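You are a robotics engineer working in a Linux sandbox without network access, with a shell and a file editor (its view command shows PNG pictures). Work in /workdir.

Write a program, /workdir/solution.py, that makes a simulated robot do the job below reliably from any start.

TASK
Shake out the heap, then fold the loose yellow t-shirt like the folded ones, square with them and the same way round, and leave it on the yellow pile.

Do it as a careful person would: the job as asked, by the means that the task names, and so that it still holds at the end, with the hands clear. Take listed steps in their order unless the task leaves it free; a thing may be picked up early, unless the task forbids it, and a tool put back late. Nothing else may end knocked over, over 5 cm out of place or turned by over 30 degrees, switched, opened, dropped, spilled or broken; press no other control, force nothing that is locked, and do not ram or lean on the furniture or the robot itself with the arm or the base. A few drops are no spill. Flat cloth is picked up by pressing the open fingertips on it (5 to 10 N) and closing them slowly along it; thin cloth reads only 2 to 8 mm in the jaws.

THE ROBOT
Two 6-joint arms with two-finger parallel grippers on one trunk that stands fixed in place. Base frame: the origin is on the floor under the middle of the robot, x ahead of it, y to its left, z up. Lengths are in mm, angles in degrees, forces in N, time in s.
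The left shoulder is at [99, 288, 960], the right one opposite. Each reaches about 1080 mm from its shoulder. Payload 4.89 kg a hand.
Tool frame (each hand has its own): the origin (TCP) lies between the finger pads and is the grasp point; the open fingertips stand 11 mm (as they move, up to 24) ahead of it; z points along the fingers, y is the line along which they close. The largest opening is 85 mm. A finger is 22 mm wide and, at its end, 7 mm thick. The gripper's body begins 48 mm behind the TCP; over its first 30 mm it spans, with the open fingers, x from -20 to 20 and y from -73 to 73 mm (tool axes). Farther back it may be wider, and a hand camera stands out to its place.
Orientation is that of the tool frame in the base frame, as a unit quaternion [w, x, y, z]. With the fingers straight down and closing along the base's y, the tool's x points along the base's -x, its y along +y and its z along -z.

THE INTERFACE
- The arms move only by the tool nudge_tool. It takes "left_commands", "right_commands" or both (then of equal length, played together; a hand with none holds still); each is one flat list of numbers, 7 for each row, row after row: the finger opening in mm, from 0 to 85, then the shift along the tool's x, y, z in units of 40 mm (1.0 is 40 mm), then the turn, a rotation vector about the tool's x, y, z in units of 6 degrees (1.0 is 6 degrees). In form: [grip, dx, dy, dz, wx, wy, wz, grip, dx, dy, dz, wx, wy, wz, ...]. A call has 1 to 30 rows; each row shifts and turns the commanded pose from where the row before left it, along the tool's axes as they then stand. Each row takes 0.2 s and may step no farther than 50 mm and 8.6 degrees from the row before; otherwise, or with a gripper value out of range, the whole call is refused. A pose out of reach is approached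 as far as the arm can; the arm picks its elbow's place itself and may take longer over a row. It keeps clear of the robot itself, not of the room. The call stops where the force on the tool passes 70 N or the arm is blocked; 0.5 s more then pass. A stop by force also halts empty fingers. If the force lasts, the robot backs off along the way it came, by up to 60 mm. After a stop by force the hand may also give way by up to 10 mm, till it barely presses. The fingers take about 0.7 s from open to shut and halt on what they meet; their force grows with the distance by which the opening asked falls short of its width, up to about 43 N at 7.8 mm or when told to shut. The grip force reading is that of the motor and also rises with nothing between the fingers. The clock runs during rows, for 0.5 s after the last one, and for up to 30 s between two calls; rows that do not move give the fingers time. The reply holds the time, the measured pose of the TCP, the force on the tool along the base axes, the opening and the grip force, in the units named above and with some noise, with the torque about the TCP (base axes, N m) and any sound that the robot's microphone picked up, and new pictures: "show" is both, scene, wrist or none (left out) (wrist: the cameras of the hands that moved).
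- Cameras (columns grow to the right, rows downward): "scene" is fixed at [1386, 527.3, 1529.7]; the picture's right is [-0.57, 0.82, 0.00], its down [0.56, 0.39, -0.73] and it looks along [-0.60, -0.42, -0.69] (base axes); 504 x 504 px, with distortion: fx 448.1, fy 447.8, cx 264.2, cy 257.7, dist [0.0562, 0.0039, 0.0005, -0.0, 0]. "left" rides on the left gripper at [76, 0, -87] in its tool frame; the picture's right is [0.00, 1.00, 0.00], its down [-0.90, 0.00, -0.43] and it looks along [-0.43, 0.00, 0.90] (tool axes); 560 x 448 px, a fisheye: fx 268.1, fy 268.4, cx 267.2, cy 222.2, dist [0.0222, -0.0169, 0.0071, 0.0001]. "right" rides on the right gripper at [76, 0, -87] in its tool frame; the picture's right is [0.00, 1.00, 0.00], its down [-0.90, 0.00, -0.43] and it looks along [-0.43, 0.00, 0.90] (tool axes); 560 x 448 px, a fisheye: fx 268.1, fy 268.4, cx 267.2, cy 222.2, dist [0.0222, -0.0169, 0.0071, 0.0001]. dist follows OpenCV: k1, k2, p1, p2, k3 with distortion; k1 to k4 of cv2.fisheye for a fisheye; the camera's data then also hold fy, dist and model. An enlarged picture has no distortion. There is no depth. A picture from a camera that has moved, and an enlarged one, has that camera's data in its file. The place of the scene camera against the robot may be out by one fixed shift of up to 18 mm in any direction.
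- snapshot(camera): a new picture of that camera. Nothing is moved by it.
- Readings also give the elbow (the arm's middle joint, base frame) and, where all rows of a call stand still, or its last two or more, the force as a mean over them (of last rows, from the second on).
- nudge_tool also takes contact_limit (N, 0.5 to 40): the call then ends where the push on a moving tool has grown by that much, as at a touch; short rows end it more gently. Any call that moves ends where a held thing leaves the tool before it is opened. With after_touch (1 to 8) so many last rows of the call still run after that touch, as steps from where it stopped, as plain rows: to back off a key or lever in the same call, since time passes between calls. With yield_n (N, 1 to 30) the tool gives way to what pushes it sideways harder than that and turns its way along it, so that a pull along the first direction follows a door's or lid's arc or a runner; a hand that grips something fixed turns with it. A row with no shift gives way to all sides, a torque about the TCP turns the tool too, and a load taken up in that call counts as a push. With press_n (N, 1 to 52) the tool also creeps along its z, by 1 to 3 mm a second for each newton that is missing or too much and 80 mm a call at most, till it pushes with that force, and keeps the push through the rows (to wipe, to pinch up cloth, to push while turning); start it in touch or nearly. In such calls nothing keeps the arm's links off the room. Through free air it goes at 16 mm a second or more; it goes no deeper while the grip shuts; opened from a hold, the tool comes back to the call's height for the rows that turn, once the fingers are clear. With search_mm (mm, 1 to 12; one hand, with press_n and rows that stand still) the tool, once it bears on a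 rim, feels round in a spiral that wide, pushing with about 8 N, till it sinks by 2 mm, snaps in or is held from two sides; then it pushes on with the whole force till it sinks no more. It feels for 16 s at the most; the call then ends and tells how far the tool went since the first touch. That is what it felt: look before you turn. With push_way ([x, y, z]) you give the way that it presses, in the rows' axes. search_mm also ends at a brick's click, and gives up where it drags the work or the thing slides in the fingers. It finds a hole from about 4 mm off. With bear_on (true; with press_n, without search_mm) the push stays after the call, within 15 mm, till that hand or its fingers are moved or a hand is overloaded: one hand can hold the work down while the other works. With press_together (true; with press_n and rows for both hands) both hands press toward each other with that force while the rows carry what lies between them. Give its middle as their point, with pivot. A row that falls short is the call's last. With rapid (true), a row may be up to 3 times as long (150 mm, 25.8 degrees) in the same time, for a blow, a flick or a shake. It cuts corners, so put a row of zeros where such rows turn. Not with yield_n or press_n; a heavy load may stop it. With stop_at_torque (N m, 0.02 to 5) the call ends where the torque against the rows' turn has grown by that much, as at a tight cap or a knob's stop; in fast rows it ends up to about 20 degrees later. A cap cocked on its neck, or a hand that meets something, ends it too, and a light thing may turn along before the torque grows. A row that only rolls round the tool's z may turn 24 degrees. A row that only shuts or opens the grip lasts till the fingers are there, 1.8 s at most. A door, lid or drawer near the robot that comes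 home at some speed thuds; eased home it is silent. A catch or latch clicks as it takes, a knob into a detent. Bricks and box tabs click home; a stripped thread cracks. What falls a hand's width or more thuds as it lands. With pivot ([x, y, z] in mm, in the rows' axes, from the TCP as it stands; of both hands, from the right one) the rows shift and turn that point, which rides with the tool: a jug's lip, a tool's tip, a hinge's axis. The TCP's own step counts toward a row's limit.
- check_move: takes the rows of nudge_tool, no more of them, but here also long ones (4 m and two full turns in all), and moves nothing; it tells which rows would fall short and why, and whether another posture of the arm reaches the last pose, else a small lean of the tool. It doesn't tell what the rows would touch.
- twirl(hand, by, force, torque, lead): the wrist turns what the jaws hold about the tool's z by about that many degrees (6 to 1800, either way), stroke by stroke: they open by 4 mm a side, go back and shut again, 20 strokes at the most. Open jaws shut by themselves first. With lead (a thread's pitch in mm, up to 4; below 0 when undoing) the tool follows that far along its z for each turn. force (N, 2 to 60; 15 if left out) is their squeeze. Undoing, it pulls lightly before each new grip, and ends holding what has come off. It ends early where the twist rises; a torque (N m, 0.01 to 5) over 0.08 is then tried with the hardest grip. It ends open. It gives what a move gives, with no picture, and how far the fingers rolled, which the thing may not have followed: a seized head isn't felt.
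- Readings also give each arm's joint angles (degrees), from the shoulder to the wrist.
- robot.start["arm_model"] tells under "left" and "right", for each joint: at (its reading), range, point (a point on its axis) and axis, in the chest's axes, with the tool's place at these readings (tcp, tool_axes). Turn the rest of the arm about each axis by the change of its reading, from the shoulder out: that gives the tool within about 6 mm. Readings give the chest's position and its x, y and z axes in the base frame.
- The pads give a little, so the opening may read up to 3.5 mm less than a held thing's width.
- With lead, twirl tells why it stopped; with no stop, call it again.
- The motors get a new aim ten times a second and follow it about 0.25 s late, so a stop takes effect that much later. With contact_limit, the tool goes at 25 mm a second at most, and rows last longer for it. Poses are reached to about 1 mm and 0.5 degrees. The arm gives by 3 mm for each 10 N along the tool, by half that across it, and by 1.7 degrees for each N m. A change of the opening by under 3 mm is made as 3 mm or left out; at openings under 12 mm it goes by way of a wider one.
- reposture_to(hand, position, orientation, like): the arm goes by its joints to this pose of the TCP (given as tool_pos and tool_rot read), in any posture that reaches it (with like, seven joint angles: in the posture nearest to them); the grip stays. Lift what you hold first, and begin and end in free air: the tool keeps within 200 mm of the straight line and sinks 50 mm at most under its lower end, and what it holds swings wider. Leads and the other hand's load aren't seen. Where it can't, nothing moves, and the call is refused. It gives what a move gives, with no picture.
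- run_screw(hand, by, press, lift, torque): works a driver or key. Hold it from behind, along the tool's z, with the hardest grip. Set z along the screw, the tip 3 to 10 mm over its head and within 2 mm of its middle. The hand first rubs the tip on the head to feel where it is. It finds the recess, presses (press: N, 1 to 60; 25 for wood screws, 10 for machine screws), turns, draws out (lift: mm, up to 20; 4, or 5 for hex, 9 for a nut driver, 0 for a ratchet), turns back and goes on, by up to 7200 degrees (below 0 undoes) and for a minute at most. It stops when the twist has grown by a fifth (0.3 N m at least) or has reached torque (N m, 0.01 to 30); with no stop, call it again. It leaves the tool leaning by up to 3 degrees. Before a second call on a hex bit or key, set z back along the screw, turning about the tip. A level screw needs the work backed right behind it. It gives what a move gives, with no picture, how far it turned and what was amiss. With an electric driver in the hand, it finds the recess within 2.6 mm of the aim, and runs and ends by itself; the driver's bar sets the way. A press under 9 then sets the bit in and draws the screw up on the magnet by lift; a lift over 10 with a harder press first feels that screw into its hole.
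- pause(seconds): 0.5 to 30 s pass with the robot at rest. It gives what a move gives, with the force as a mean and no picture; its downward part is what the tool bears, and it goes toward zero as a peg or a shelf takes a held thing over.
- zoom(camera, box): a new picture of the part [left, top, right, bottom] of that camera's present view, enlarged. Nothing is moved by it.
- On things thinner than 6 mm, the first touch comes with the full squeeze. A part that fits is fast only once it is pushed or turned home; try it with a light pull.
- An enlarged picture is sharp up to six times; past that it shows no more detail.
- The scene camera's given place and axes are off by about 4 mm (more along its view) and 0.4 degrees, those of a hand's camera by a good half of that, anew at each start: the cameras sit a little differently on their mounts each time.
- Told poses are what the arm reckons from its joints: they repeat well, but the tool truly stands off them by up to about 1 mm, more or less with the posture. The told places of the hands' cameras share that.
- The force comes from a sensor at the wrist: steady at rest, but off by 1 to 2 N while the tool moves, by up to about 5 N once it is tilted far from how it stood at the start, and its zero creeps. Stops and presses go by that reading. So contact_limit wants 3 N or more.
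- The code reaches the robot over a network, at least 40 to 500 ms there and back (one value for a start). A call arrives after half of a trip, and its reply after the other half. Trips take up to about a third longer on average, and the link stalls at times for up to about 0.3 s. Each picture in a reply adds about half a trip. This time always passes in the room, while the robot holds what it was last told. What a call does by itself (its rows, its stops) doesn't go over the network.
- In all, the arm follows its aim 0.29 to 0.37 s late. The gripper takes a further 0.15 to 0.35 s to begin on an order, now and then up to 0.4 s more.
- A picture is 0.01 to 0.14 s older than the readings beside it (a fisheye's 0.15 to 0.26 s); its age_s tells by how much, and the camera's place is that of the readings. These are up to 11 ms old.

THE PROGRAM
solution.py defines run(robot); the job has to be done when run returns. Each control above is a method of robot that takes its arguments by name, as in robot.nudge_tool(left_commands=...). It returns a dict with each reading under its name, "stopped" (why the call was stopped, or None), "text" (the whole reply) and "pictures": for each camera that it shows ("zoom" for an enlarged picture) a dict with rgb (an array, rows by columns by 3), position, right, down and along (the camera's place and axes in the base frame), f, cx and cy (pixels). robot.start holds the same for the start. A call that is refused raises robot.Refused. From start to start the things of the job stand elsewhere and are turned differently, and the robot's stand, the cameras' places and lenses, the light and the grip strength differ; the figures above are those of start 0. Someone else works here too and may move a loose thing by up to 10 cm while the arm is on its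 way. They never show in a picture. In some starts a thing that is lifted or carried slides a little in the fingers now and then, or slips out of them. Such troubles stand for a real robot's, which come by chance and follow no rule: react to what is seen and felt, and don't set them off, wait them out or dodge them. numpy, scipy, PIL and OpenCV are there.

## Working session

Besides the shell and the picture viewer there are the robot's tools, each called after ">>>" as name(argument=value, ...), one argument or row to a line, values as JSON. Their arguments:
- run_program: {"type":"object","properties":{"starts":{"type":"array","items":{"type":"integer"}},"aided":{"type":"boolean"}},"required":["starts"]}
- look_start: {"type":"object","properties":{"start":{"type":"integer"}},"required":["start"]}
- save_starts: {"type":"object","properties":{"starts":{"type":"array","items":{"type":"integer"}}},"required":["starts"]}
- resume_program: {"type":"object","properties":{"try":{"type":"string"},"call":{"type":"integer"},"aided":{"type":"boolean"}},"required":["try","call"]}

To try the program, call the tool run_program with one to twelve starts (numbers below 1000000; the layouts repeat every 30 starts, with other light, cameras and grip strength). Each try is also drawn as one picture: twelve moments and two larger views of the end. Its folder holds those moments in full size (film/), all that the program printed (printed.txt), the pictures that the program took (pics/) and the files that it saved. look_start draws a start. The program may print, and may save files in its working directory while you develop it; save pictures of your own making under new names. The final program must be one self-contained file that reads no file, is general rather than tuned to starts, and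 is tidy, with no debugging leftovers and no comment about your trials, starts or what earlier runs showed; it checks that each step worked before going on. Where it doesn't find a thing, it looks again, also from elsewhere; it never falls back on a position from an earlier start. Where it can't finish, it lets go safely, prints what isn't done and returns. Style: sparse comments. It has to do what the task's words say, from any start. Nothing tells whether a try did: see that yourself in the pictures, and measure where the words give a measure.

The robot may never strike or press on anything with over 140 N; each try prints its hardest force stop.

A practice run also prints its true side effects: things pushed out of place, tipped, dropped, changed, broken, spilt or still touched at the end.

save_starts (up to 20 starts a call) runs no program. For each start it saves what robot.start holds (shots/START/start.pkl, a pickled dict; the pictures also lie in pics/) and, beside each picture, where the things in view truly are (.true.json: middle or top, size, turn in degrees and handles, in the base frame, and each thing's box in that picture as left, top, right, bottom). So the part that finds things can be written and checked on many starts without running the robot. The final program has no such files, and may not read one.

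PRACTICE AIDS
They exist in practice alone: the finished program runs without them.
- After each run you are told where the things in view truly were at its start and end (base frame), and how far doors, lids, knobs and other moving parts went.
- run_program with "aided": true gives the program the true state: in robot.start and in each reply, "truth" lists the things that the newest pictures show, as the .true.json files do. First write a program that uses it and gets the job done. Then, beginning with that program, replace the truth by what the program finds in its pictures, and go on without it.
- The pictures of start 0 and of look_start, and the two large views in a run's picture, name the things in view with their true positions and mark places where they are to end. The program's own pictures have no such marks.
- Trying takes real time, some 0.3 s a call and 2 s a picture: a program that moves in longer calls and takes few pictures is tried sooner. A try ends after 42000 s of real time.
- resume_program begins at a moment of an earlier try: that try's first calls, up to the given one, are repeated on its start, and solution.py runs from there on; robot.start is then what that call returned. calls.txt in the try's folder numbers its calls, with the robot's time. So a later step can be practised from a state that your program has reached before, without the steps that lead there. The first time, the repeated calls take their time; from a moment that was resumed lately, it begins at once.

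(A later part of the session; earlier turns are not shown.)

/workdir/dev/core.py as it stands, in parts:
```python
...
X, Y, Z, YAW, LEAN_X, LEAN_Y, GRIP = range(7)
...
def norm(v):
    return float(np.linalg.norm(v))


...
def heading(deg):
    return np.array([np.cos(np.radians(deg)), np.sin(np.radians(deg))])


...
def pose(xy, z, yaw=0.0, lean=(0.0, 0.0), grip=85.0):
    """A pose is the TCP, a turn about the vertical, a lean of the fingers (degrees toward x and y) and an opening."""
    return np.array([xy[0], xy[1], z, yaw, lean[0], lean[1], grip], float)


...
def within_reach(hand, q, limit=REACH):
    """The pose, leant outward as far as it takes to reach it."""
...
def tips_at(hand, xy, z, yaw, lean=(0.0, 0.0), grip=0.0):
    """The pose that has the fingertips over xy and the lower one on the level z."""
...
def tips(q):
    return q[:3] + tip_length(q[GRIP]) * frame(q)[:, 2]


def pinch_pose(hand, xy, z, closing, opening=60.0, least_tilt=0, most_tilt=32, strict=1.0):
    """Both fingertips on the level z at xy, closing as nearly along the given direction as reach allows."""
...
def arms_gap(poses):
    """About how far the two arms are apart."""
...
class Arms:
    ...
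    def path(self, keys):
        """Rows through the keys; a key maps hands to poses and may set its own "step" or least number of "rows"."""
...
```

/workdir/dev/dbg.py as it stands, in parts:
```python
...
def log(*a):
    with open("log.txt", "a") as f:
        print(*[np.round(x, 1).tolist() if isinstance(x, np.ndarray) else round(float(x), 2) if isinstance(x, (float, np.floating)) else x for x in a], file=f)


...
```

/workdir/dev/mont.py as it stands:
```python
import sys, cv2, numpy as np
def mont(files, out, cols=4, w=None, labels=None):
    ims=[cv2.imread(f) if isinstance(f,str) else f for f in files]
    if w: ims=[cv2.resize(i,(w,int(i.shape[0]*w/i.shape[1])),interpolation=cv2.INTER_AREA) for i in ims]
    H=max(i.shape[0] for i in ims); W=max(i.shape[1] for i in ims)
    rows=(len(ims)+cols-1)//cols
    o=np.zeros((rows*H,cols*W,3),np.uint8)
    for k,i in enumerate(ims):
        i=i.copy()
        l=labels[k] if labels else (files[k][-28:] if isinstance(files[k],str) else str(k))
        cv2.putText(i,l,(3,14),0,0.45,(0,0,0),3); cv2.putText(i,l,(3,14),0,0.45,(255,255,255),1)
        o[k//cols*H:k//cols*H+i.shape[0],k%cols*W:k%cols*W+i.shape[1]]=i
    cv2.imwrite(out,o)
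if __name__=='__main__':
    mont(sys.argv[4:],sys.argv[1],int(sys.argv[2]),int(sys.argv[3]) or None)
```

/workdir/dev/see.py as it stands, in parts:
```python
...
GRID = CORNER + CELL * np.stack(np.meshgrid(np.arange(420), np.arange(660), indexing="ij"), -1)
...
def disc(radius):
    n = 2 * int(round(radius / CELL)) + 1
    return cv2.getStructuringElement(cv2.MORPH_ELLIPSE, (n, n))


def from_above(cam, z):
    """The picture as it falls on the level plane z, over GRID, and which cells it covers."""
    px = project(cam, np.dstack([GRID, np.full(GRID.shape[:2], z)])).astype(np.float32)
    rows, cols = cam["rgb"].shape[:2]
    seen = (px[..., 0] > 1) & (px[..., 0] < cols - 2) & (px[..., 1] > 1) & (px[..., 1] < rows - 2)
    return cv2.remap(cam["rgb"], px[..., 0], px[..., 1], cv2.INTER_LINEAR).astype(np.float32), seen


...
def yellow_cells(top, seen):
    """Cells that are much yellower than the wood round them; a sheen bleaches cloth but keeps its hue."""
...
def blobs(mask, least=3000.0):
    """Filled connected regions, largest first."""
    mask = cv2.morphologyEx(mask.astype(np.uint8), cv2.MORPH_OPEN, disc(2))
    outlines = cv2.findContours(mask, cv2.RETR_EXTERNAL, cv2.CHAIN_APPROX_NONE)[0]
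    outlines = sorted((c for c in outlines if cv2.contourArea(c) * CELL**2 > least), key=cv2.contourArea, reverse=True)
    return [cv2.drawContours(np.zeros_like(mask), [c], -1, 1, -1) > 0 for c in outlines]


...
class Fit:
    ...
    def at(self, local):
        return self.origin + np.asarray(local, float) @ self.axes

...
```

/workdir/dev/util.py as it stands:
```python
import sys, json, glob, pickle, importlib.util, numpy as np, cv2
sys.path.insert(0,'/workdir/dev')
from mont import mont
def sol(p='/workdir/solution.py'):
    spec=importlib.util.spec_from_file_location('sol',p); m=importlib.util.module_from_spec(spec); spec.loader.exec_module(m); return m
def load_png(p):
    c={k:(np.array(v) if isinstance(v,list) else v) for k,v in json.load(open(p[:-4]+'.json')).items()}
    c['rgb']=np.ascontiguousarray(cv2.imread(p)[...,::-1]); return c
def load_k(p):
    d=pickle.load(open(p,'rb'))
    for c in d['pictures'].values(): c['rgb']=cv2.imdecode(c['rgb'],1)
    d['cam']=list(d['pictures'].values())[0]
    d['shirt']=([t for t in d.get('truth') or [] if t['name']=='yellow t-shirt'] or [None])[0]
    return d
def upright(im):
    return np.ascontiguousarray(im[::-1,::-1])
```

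View /workdir/view/a.png

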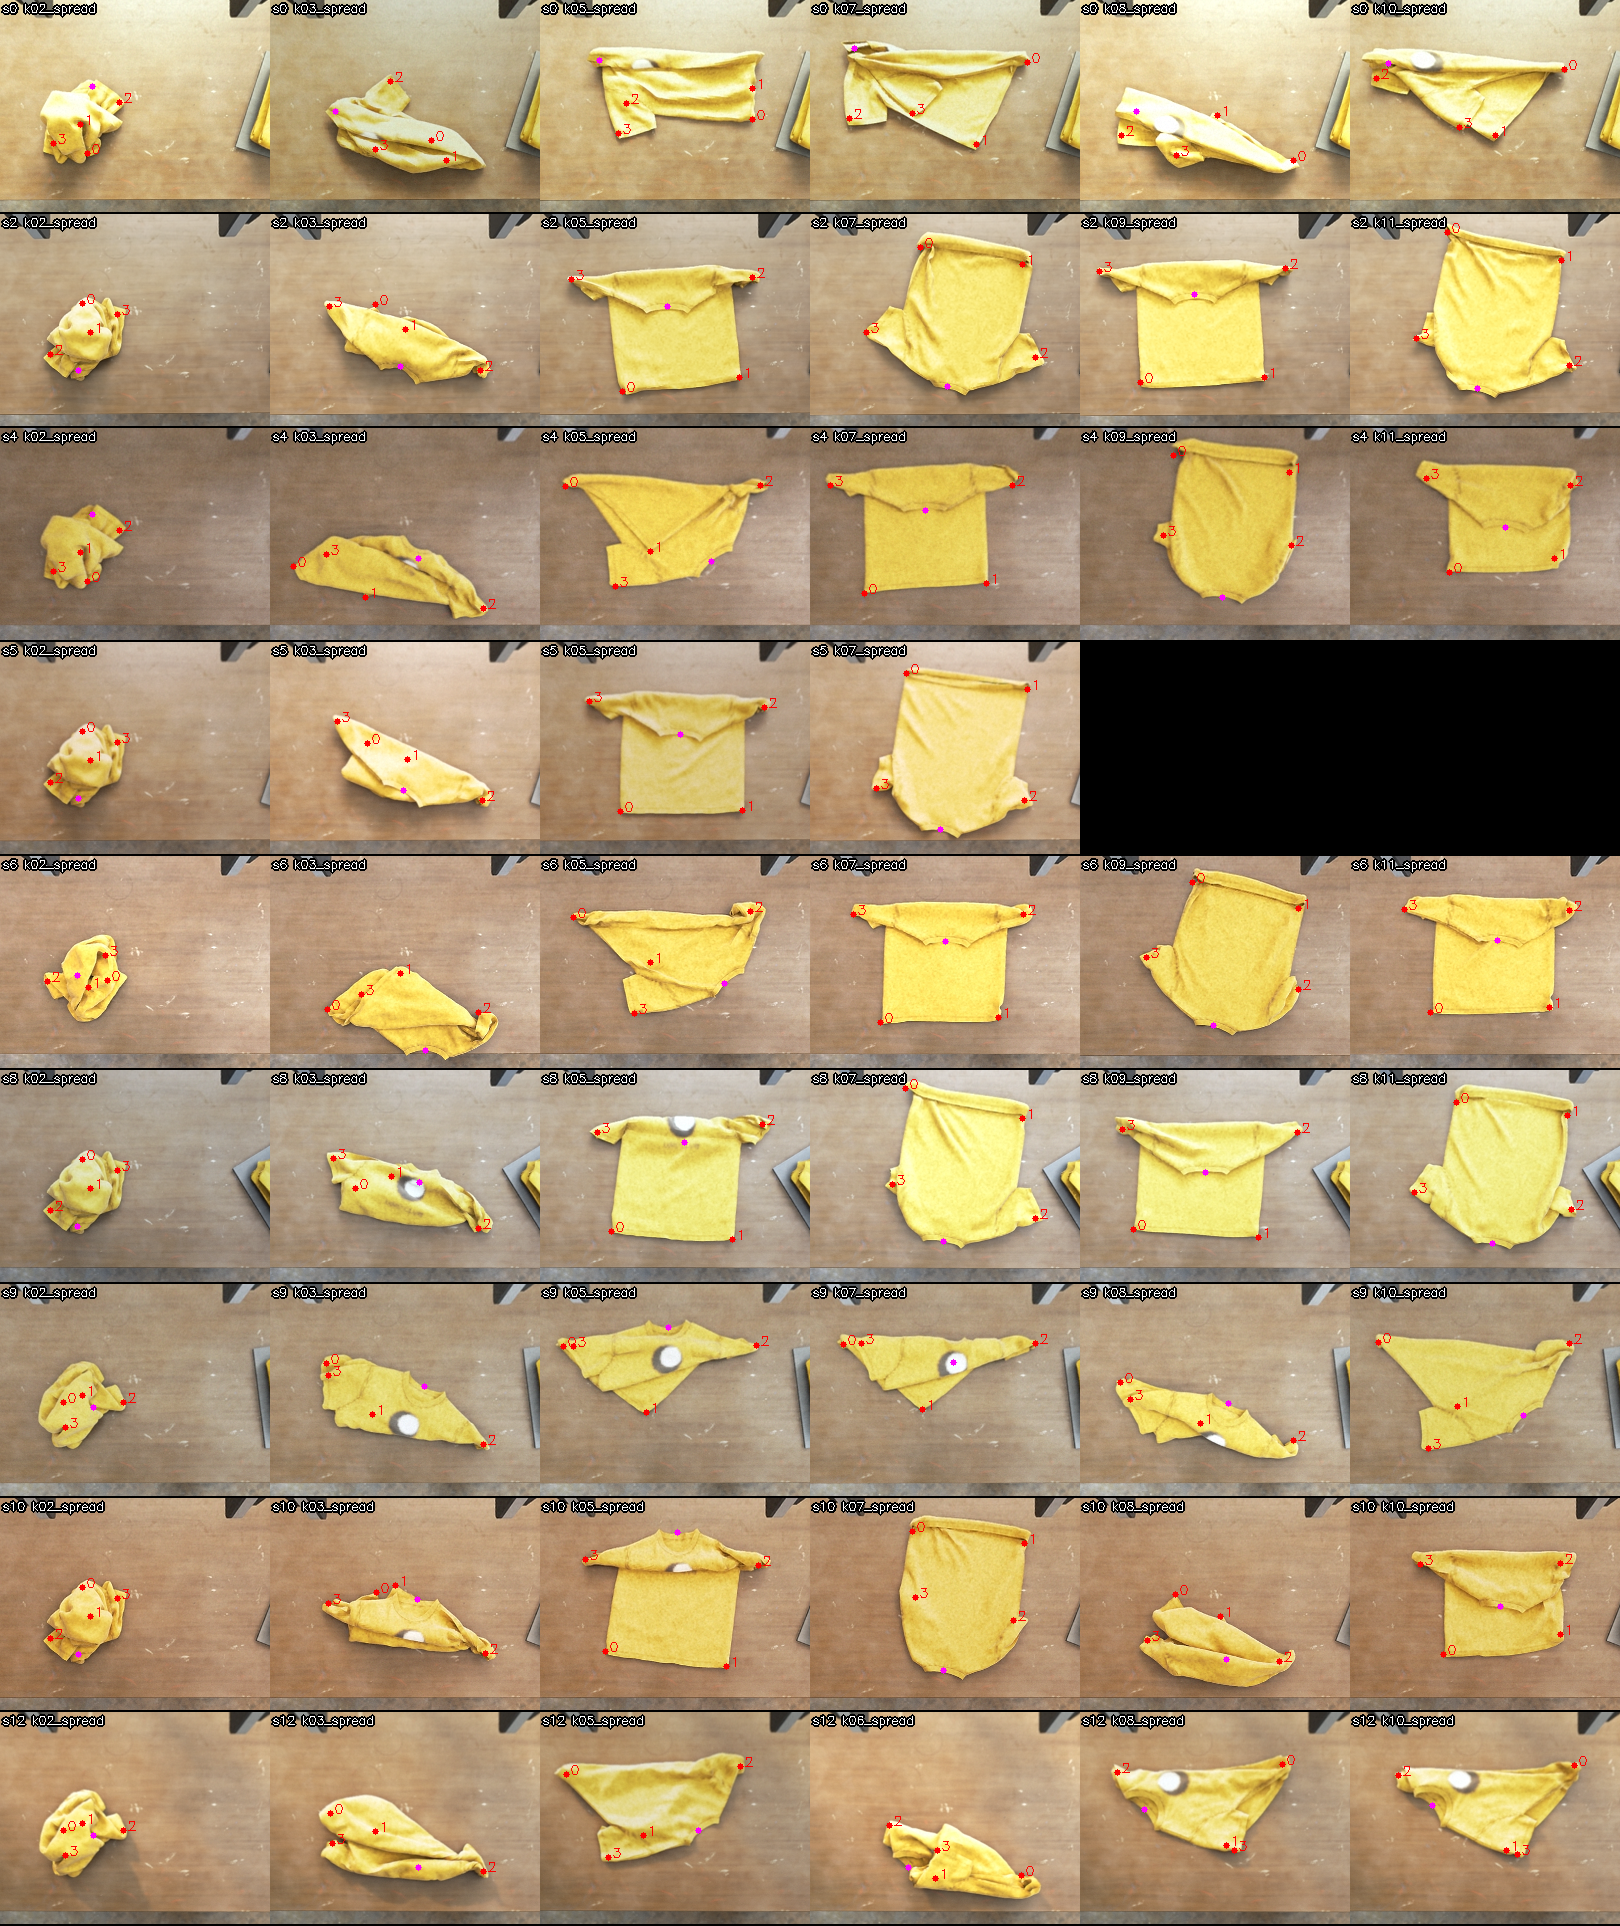

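```bash
cd /workdir; python3 - <<'E'
import re,glob,numpy as np
for s in (1,2,3,4,5,6,7,8,9,10):
    L=open(f'runs/011_start{s}/log.txt').read().split('\n')
    for i,l in enumerate(L):
        if l.startswith('span'):
            out=[]
            for j in (i-3,i-1,i+2):
                m=re.match(r'\s+T (\[\[.*\]\]) (\[.*\]) ([\d.]+) ([\d.]+)',L[j])
                if not m: out.append('?');continue
                c=np.array(eval(m[1])); n=np.array(eval(m[2])); top=float(m[4])
                h=re.findall(r'[lr] (\[[-\d, ]+\]) e\d+ F(\[[-\d, ]+\])',L[j-1]); p=np.mean([eval(x[0]) for x in h],0)-[0,0,23]
                out.append('neck %4d %4d top %3d Fy %s'%(n[0]-p[0],n[2]-p[2],top-p[2],eval(h[1][1])[1]))
            if float(l.split()[2])>400: print(s,l,'|',' | '.join(out),'| hem z',(c[:2,2]-p[2]).round(),'tips z',(c[2:,2]-p[2]).round())
E
sed -n 86,110p runs/011_start2/log.txt | cut -c1-300
```

```text
1 span 416.92 476.36 | neck    4  -65 top  31 Fy 1 | neck  -54  -21 top  31 Fy 3 | neck  -37  -46 top  31 Fy 2 | hem z [-278. -264.] tips z [18. 20.]
2 span 419.39 464.72 | neck  -66  -87 top  36 Fy 0 | neck  -37  -43 top  35 Fy 2 | neck  -37  -54 top  36 Fy 1 | hem z [-287. -269.] tips z [22. 28.]
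2 span 434.19 494.19 | neck  -82  -89 top  24 Fy -1 | neck  -29  -41 top  28 Fy 2 | neck  -24  -51 top  24 Fy 0 | hem z [-304. -294.] tips z [10.  2.]
3 span 401.15 451.71 | neck  -37  -58 top  36 Fy 0 | neck  -39   37 top  52 Fy 3 | neck  -44   19 top  39 Fy 2 | hem z [-264. -274.] tips z [ 0. 10.]
4 span 471.69 529.78 | neck   13 -203 top  22 Fy 0 | neck    5 -181 top  23 Fy 3 | neck   -2 -186 top  23 Fy 2 | hem z [   8. -162.] tips z [  18. -268.]
4 span 442.22 487.91 | neck  -53 -109 top  31 Fy 1 | neck  -18  -60 top  29 Fy 4 | neck  -20  -65 top  29 Fy 2 | hem z [-294. -276.] tips z [6. 2.]
5 span 415.45 452.7 | neck  -55  -82 top  38 Fy 0 | neck  -43  -35 top  36 Fy 3 | neck  -31  -52 top  35 Fy 1 | hem z [-284. -264.] tips z [14. 26.]
6 span 398.9 472.27 | neck  -48 -147 top  42 Fy 0 | neck  -27 -138 top  49 Fy 2 | neck  -36 -140 top  46 Fy 2 | hem z [  -1. -139.] tips z [   4. -248.]
6 span 394.49 427.09 | neck  -77  -48 top  30 Fy 0 | neck  -55  -19 top  29 Fy 3 | neck  -67    7 top  26 Fy 2 | hem z [-300. -286.] tips z [-10.   6.]
6 span 379.11 439.11 | neck  -64  -94 top  30 Fy 0 | neck  -37  -43 top  36 Fy 4 | neck  -41  -48 top  34 Fy 1 | hem z [-276. -270.] tips z [-10.   0.]
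7 span 386.22 455.04 | neck   -9  -57 top  39 Fy 0 | neck   72 -118 top  35 Fy 3 | neck   55 -133 top  35 Fy 2 | hem z [  -2. -153.] tips z [  11. -249.]
7 span 436.24 497.45 | neck   34 -204 top  31 Fy 0 | neck   14 -181 top  31 Fy 4 | neck    8 -187 top  32 Fy 2 | hem z [   0. -152.] tips z [  26. -256.]
7 span 417.35 459.2 | neck   -9 -110 top  37 Fy 0 | neck  -10  -62 top  40 Fy 4 | neck  -15  -69 top  39 Fy 2 | hem z [-295. -258.] tips z [17.  5.]
8 span 423.2 473.3 | neck   22 -112 top  33 Fy 0 | neck   20  -60 top  33 Fy 3 | neck   16  -69 top  32 Fy 2 | hem z [-270. -262.] tips z [12.  7.]
8 span 385.42 445.42 | neck  -73 -130 top  37 Fy 0 | neck  -40  -95 top  37 Fy 1 | neck  -42 -102 top  38 Fy 1 | hem z [-279. -298.] tips z [ 2. 12.]
9 span 441.78 489.37 | neck   76  -55 top  39 Fy 0 | neck   47   -2 top  37 Fy 3 | neck   38  -25 top  37 Fy 1 | hem z [   6. -169.] tips z [ 0. 16.]
9 span 471.69 510.23 | neck   39 -101 top  32 Fy 0 | neck   29  -58 top  32 Fy 2 | neck   30  -60 top  31 Fy 2 | hem z [  12. -170.] tips z [10. 14.]
9 span 459.05 512.94 | neck   50  -75 top  32 Fy 0 | neck   25  -28 top  35 Fy 3 | neck  -44 -134 top  33 Fy 2 | hem z [   7. -154.] tips z [   9. -253.]
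10 span 424.96 482.27 | neck   66  -92 top  38 Fy 1 | neck   63  -14 top  39 Fy 4 | neck   46  -43 top  39 Fy 2 | hem z [-269. -268.] tips z [18. 11.]
10 span 359.79 401.53 | neck  -27 -115 top  44 Fy 0 | neck  -16  -88 top  42 Fy 4 | neck  -15  -94 top  41 Fy 2 | hem z [-248. -218.] tips z [10. -2.]
      T [[603, 391, 1181], [553, 73, 1184], [571, 87, 862], [613, 401, 860]] [635.0, 233.0, 781.0] 0.17 1196.0
PIC 10 hang_scene t=None ([[603, 391, 1181], [553, 73, 1184], [551, 102, 864], [583, 393, 862]], [608.0, 239.0, 780.0], 0.13, 1196.0)
  call n=28/28  t=108.0 (+8.0, real 173) l [801, 202, 1159] e3 F[0, 0, 0] g85.3 r [819, -282, 1080] e1 F[0, -1, -1] g85.3 
      T [[1063, 307, 781], [991, 11, 762], [717, -9, 744], [788, 388, 743]] [657.0, 231.0, 743.0] 0.82 781.0
PIC 11 spread t=None ([[1063, 307, 781], [991, 11, 762], [717, -9, 744], [788, 388, 743]], [657.0, 231.0, 743.0], 0.82, 781.0)
fit [1047.7, 157.8] 169.33 479.71 0.82 768.0 hem [1.0, 1.0] neck 0.0
pinch left [994.8, 29.9, 761.0, -49.7, 23.3, -27.5, 60.0] right [716.2, -11.4, 760.8, 69.4, 7.0, 18.7, 60.0]
  call n=12/12  t=111.4 (+3.4, real 23) l [994, 32, 764] e2 F[0, -1, 2] g60.5 r [715, -12, 763] e1 F[0, -2, -1] g60.5 
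      T [[1063, 307, 781], [996, 22, 766], [717, -9, 744], [788, 388, 743]] [657.0, 231.0, 743.0] 0.82 781.0
  call n=4/8 {'press_n': 7} t=114.0 (+2.6, real 80) l [995, 32, 768] e2 F[0, 0, 1] g4.0 r [715, -11, 766] e2 F[-1, -3, 1] g2.7 stopped in row 8 (right hand): the held thing left the tool; the commanded pose is now the measured one
      T [[1046, 288, 773], [1002, 18, 776], [716, -9, 744], [788, 388, 743]] [660.0, 228.0, 743.0] 0.81 778.0
  call n=4/4 {'press_n': 7} t=115.4 (+1.4, real 49) l [994, 31, 768] e3 F[1, 0, 5] g4.4 r [715, -12, 766] e3 F[-1, 2, 7] g3.1 
      T [[1046, 288, 773], [1000, 12, 777], [717, -10, 745], [788, 388, 743]] [660.0, 228.0, 743.0] 0.81 777.0
  call n=8/28  t=118.8 (+3.4, real 110) l [1000, 79, 790] e2 F[0, 0, -2] g4.4 r [748, 155, 841] e16 F[0, -2, -2] g3.1 
    ['right hand out of reach, approached as far as the arm can: row 9 (row 9: the arm would meet the other arm; short by 16.0 mm and 0.0 degrees)']
      T [[1048, 288, 774], [1006, 59, 799], [749, 157, 819], [788, 388, 743]] [660.0, 228.0, 743.0] 0.63 842.0
  call n=0/20  t=119.9 (+1.1, real 33) l [1002, 79, 792] e1 F[-1, 0, -2] g4.4 r [748, 155, 841] e16 F[0, -2, -1] g3.1 
    ['right hand out of reach, approached as far as the arm can: row 1 (row 1: the arm would meet the other arm; short by 16.0 mm and 0.0 degrees)']
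      T [[1048, 288, 775], [1008, 59, 801], [749, 157, 819], [788, 388, 743]] [660.0, 228.0, 743.0] 0.63 842.0
  call n=0/20  t=120.9 (+1.0, real 44) l [1003, 80, 791] e1 F[-1, 0, -2] g4.4 r [747, 156, 840] e15 F[0, -2, -2] g3.1 
    ['right hand out of reach, approached as far as the arm can: row 1 (row 1: the arm would meet the other arm; short by 15.0 mm and 0.0 degrees)']
      T [[1048, 288, 775], [1009, 60, 800], [748, 157, 818], [788, 388, 743]] [660.0, 228.0, 743.0] 0.63 841.0
```

```bash
cd /workdir; cat > dev/t.py <<'E'
import sys; sys.path.insert(0,'/workdir/dev')
from core import *
T=740.
print('s2 gap',arms_gap({'left':within_reach('left',pose((1000,79),790,-49.7,(23.3,-27.5))),'right':pose((752,170),843,69.4,(7,18.7))}))
def arc(n):
    t = np.linspace(0, 1, n + 1)[1:]
    return list(zip((t + (1 - np.cos(np.pi * t)) / 2) / 2, (1 - np.abs(2 * t - 1) + np.sin(np.pi * t)) / 2))
def test(origin,ang,side,v0=35,shift=(0,0)):
    ax=np.array([heading(ang),heading(ang+90)]); at=lambda v,u:np.array(origin)+np.array([v,u*side])@ax
    out=side*ax[1]
    L=pinch_pose('left',at(v0,145),T,ax[1],opening=52,most_tilt=36,strict=2)
    if L is None: return 'noL'
    res=[]
    for tilt in (0,20,32):
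        R=pinch_pose('right',at(302,231),T,np.array([-0.861,-0.509*side])@ax,least_tilt=tilt,most_tilt=36)
        if R is None: res.append('noR'); continue
        g=[arms_gap({'left':L,'right':R})]
        for on,up in arc(6):
            row={}
            for h,q,half in (('left',L,33),('right',R,95)):
                row[h]=tips_at(h,tips(q)[:2]-2*half*on*out,T+4+10*on+half*up,q[YAW],q[4:6])
            g.append(arms_gap(row))
        res.append('R yaw%4.0f lean%3.0f gap %3.0f..%3.0f'%(R[YAW],norm(R[4:6]),g[0],min(g)))
    return 'L yaw%4.0f lean%3.0f | '%(L[YAW],norm(L[4:6]))+' | '.join(res)
for o,a in (((1030,148),170),((1000,170),170),((985,190),175),((985,197),180),((985,150),180),((970,200),190)):
    print(o,a); print('  right',test(o,a,1)); print('  left ',test(o,a,-1))
for o,a in (((980,90),170),((980,100),180),((980,130),180),((980,130),190),((960,150),190),((1030,100),180)):
    print(o,a,'left ',test(o,a,-1))
E
python3 dev/t.py
```

```text
s2 gap -15.639996294216559
(1030, 148) 170
  right L yaw -10 lean 24 | R yaw 111 lean  0 gap   7..-45 | R yaw  88 lean 20 gap  58..-43 | R yaw  88 lean 32 gap  84..-19
  left  L yaw -10 lean 16 | noR | noR | noR
(1000, 170) 170
  right L yaw -10 lean 16 | R yaw 111 lean  0 gap  26..-15 | R yaw  88 lean 20 gap  77..-15 | R yaw  88 lean 32 gap 105..  8
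  left  L yaw -10 lean  8 | noR | noR | noR
(985, 190) 175
  right L yaw  -5 lean 12 | R yaw 116 lean  0 gap  42..  3 | R yaw  93 lean 20 gap  94..  4 | R yaw  93 lean 32 gap 123.. 28
  left  L yaw  -5 lean  0 | noR | noR | noR
(985, 197) 180
  right L yaw  -0 lean 16 | R yaw 121 lean  0 gap  39..-13 | R yaw  91 lean 20 gap  96..  3 | R yaw  91 lean 32 gap 123.. 30
  left  L yaw  -0 lean  0 | noR | noR | noR
(985, 150) 180
  right L yaw  -0 lean 20 | R yaw -59 lean  0 gap  33..-27 | R yaw -29 lean 20 gap  59.. 14 | R yaw -29 lean 32 gap  81.. 17
  left  L yaw  -0 lean  0 | R yaw  59 lean 28 gap  57.. 35 | R yaw  59 lean 28 gap  57.. 35 | R yaw  59 lean 32 gap  61.. 42
(970, 200) 190
  right L yaw  10 lean 20 | R yaw -49 lean  0 gap  46..-23 | R yaw -27 lean 20 gap  61.. 21 | R yaw -27 lean 32 gap  80.. 40
  left  L yaw  10 lean  0 | R yaw  69 lean 20 gap  78.. 64 | R yaw  69 lean 20 gap  78.. 64 | R yaw  69 lean 32 gap 108.. 89
(980, 90) 170 left  L yaw -10 lean  8 | R yaw  49 lean 32 gap  41.. 41 | R yaw  49 lean 32 gap  41.. 41 | R yaw  49 lean 32 gap  41.. 41
(980, 100) 180 left  L yaw  -0 lean  0 | R yaw  59 lean 16 gap  27.. 23 | R yaw  59 lean 20 gap  42.. 30 | R yaw  59 lean 32 gap  64.. 50
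(980, 130) 180 left  L yaw  -0 lean  0 | R yaw  59 lean 24 gap  51.. 35 | R yaw  59 lean 24 gap  51.. 35 | R yaw  59 lean 32 gap  66.. 48
(980, 130) 190 left  L yaw  10 lean  0 | R yaw  69 lean  8 gap  42.. 42 | R yaw  69 lean 20 gap  87.. 73 | R yaw  69 lean 32 gap 110.. 99
(960, 150) 190 left  L yaw  10 lean  0 | R yaw  69 lean  8 gap  42.. 42 | R yaw  69 lean 20 gap  94.. 79 | R yaw  69 lean 32 gap 119..104
(1030, 100) 180 left  L yaw  -0 lean 12 | R yaw  59 lean 24 gap  47.. 41 | R yaw  59 lean 24 gap  47.. 41 | R yaw  59 lean 32 gap  68.. 56
```

```bash
cd /workdir; python3 dev/ortho.py view/a.png 3 0.62 590,1090,-30,440 runs/011_start1/k08_side.pkl runs/011_start3/k08_side.pkl runs/011_start7/k12_side.pkl runs/011_start1/k09_side.pkl runs/011_start3/k09_side.pkl runs/011_start7/k13_side.pkl; for s in 1 7; do grep -A12 "_side\|side t=" runs/011_start$s/log.txt | grep "pinch\|fit\|  T" | head -12 | cut -c1-220; echo; done
```

```text
fit [1038.1, 136.0] 172.25 566.12 0.7 2196.0 [[-162.0, 92.0], [-163.0, 81.0], [-169.0, 81.0], [-243.0, 73.0], [-177.0, 67.0]]
pinch left [1039.1, 274.2, 761.0, -1.8, 24.0, -0.8, 60.0] right [713.7, 357.0, 761.1, 47.3, 21.7, 23.5, 60.0]
      T [[1057, 286, 761], [1025, 57, 758], [715, 205, 766], [743, 424, 750]] [625.0, 198.0, 742.0] 0.71 779.0
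      T [[1054, 274, 757], [1024, 71, 750], [712, 220, 766], [727, 427, 752]] [621.0, 210.0, 742.0] 0.67 779.0
      T [[1035, 247, 764], [1022, 75, 748], [725, 194, 756], [686, 280, 746]] [619.0, 206.0, 742.0] 0.46 789.0
fit [1034.9, 156.8] 172.17 469.99 0.85 244.0 [[-96.0, 97.0], [-82.0, 90.0], [-70.0, 90.0], [-81.0, 84.0], [-57.0, 77.0]]
pinch left [645.4, 275.2, 761.5, -97.8, -0.8, -5.9, 48.0] right [625.2, 128.3, 761.5, 82.2, 0.8, 5.9, 48.0]
      T [[1035, 247, 764], [1022, 75, 748], [725, 194, 756], [686, 280, 746]] [619.0, 206.0, 742.0] 0.46 789.0
      T [[1028, 244, 764], [1013, 76, 748], [713, 198, 757], [679, 292, 744]] [606.0, 205.0, 742.0] 0.47 791.0
      T [[845, 304, 764], [829, 121, 742], [701, 215, 771], [711, 225, 748]] [751.0, 294.0, 762.0] 0.27 808.0
      T [[845, 305, 763], [829, 121, 742], [694, 213, 771], [710, 226, 750]] [747.0, 295.0, 762.0] 0.27 804.0

fit [1040.3, 127.5] 170.44 627.19 0.7 516.0 [[-164.0, 105.0], [-164.0, 92.0], [-166.0, 79.0], [-227.0, 76.0], [-175.0, 67.0]]
pinch left [1039.1, 272.1, 761.0, -1.6, 24.0, -0.7, 60.0] right [712.9, 346.7, 761.1, 45.4, 19.6, 19.9, 60.0]
      T [[1058, 291, 758], [1010, 38, 754], [703, 182, 766], [745, 426, 748]] [622.0, 198.0, 742.0] 0.72 773.0
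      T [[1054, 272, 751], [996, 32, 754], [698, 195, 766], [726, 426, 742]] [615.0, 211.0, 742.0] 0.7 774.0
      T [[1042, 223, 769], [995, 32, 754], [702, 183, 767], [701, 318, 742]] [614.0, 209.0, 742.0] 0.52 781.0
fit [1031.1, 146.6] 167.64 362.39 0.89 3588.0 [[-98.0, 132.0], [-88.0, 103.0], [-72.0, 97.0], [-90.0, 97.0], [-47.0, 91.0]]
pinch left [649.6, 283.7, 761.5, -102.4, -1.3, -5.9, 48.0] right [617.8, 138.8, 761.5, 77.6, 1.3, 5.9, 48.0]
      T [[1042, 223, 769], [995, 32, 754], [702, 183, 767], [702, 320, 741]] [614.0, 209.0, 742.0] 0.52 782.0
      T [[1022, 219, 768], [971, 26, 753], [678, 189, 768], [691, 329, 741]] [608.0, 211.0, 765.0] 0.5 783.0
      T [[839, 223, 765], [775, 35, 751], [703, 143, 745], [691, 317, 745]] [763.0, 177.0, 787.0] 0.29 789.0
      T [[843, 218, 756], [775, 35, 751], [703, 144, 745], [694, 318, 741]] [787.0, 168.0, 776.0] 0.3 799.0
```

View /workdir/view/a.png

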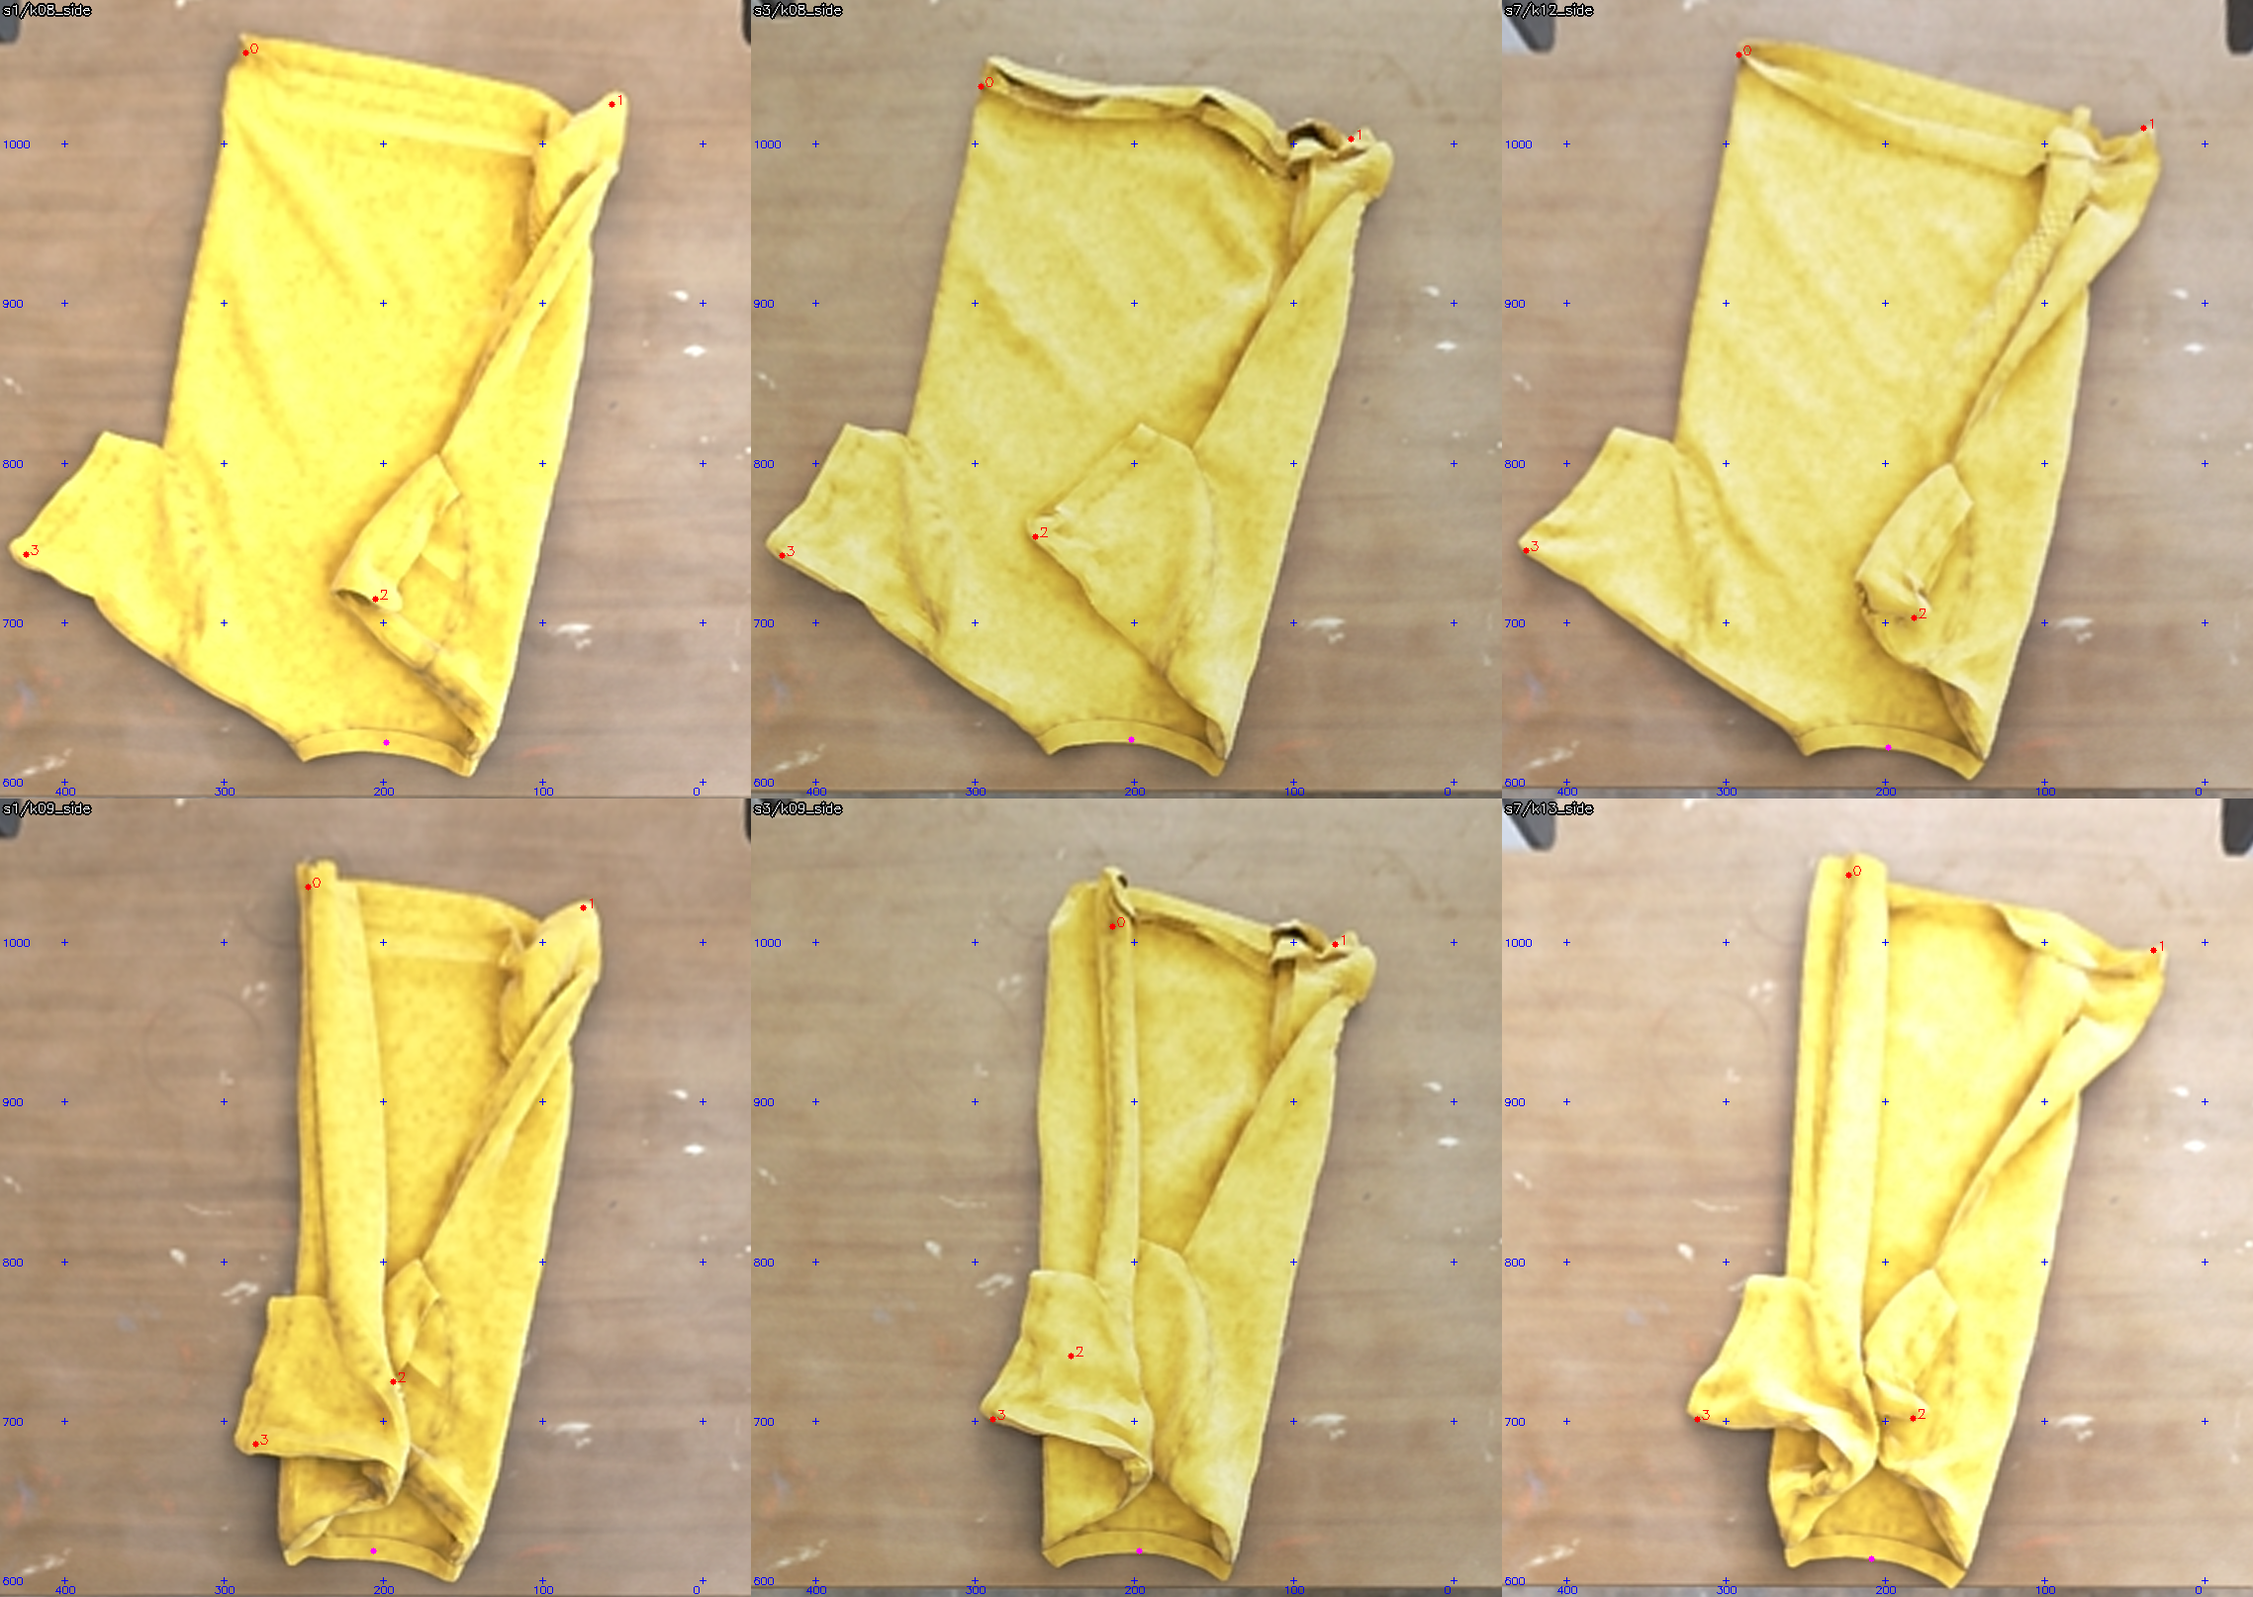

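```bash
cd /workdir; cat > dev/t.py <<'E'
import sys; sys.path.insert(0,'/workdir/dev')
from util import *
S=sol()
for f in sorted(glob.glob('runs/011_start*/k*_spread.pkl')+glob.glob('runs/011_start*/k*_half.pkl'),key=lambda s:[int(x) for x in __import__('re').findall(r'\d+',s)]):
    if 'k02' in f or 'k03' in f: continue
    d=load_k(f); top,seen=S.from_above(d['cam'],744)
    m=S.blobs(S.yellow_cells(top,seen)&(S.GRID[...,1]>-50))[0]
    inner=cv2.erode(m.astype(np.uint8),S.disc(6))>0
    r,g,b=np.moveaxis(cv2.GaussianBlur(top,(3,3),0),-1,0)
    sat=(g-b)/(g+10); med=np.median(sat[m])
    out=[]
    for th in (0.25,0.4):
        low=(inner&(sat<th*med)).astype(np.uint8)
        low=cv2.morphologyEx(low,cv2.MORPH_OPEN,S.disc(2))>0
        out+= [int(low.sum()*4), int((low&(g<0.75*np.median(g[m]))).sum()*4)]
    print(f[9:],round(float(med),2),out)
E
python3 dev/t.py
```

```text
start0/k05_spread.pkl 0.42 [772, 0, 7732, 8]
start0/k07_spread.pkl 0.34 [0, 0, 1252, 0]
start0/k08_spread.pkl 0.2 [6056, 0, 11668, 0]
start0/k10_spread.pkl 0.38 [0, 0, 2848, 0]
start1/k05_spread.pkl 0.52 [0, 0, 0, 0]
start1/k07_spread.pkl 0.52 [0, 0, 0, 0]
start1/k12_half.pkl 0.53 [0, 0, 0, 0]
start2/k05_spread.pkl 0.47 [0, 0, 0, 0]
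start2/k07_spread.pkl 0.47 [0, 0, 0, 0]
start2/k09_spread.pkl 0.46 [0, 0, 172, 0]
start2/k11_spread.pkl 0.46 [0, 0, 0, 0]
start3/k05_spread.pkl 0.42 [0, 0, 0, 0]
start3/k07_spread.pkl 0.42 [0, 0, 0, 0]
start3/k12_half.pkl 0.46 [3084, 968, 3480, 1276]
start4/k05_spread.pkl 0.56 [0, 0, 0, 0]
start4/k07_spread.pkl 0.55 [0, 0, 0, 0]
start4/k09_spread.pkl 0.56 [0, 0, 0, 0]
start4/k11_spread.pkl 0.56 [0, 0, 0, 0]
start5/k05_spread.pkl 0.39 [0, 0, 236, 0]
start5/k07_spread.pkl 0.36 [0, 0, 0, 0]
start6/k05_spread.pkl 0.52 [0, 0, 0, 0]
start6/k07_spread.pkl 0.52 [0, 0, 0, 0]
start6/k09_spread.pkl 0.52 [0, 0, 0, 0]
start6/k11_spread.pkl 0.52 [0, 0, 0, 0]
start7/k05_spread.pkl 0.34 [136, 0, 716, 0]
start7/k07_spread.pkl 0.39 [0, 0, 0, 0]
start7/k09_spread.pkl 0.38 [0, 0, 64, 0]
start7/k11_spread.pkl 0.38 [0, 0, 0, 0]
start7/k16_half.pkl 0.41 [3652, 1080, 3992, 1256]
start8/k05_spread.pkl 0.43 [0, 0, 252, 0]
start8/k07_spread.pkl 0.41 [0, 0, 0, 0]
start8/k09_spread.pkl 0.42 [0, 0, 76, 0]
start8/k11_spread.pkl 0.41 [0, 0, 0, 0]
start9/k05_spread.pkl 0.47 [3404, 1004, 3836, 1348]
start9/k07_spread.pkl 0.47 [3076, 720, 3384, 916]
start9/k08_spread.pkl 0.48 [0, 0, 0, 0]
start9/k10_spread.pkl 0.47 [0, 0, 0, 0]
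start10/k05_spread.pkl 0.48 [632, 0, 924, 128]
start10/k07_spread.pkl 0.48 [0, 0, 0, 0]
start10/k08_spread.pkl 0.52 [0, 0, 0, 0]
start10/k10_spread.pkl 0.51 [0, 0, 0, 0]
start12/k05_spread.pkl 0.46 [0, 0, 2848, 0]
start12/k06_spread.pkl 0.54 [216, 0, 816, 0]
start12/k08_spread.pkl 0.45 [164, 0, 440, 0]
start12/k10_spread.pkl 0.45 [0, 0, 672, 0]
```

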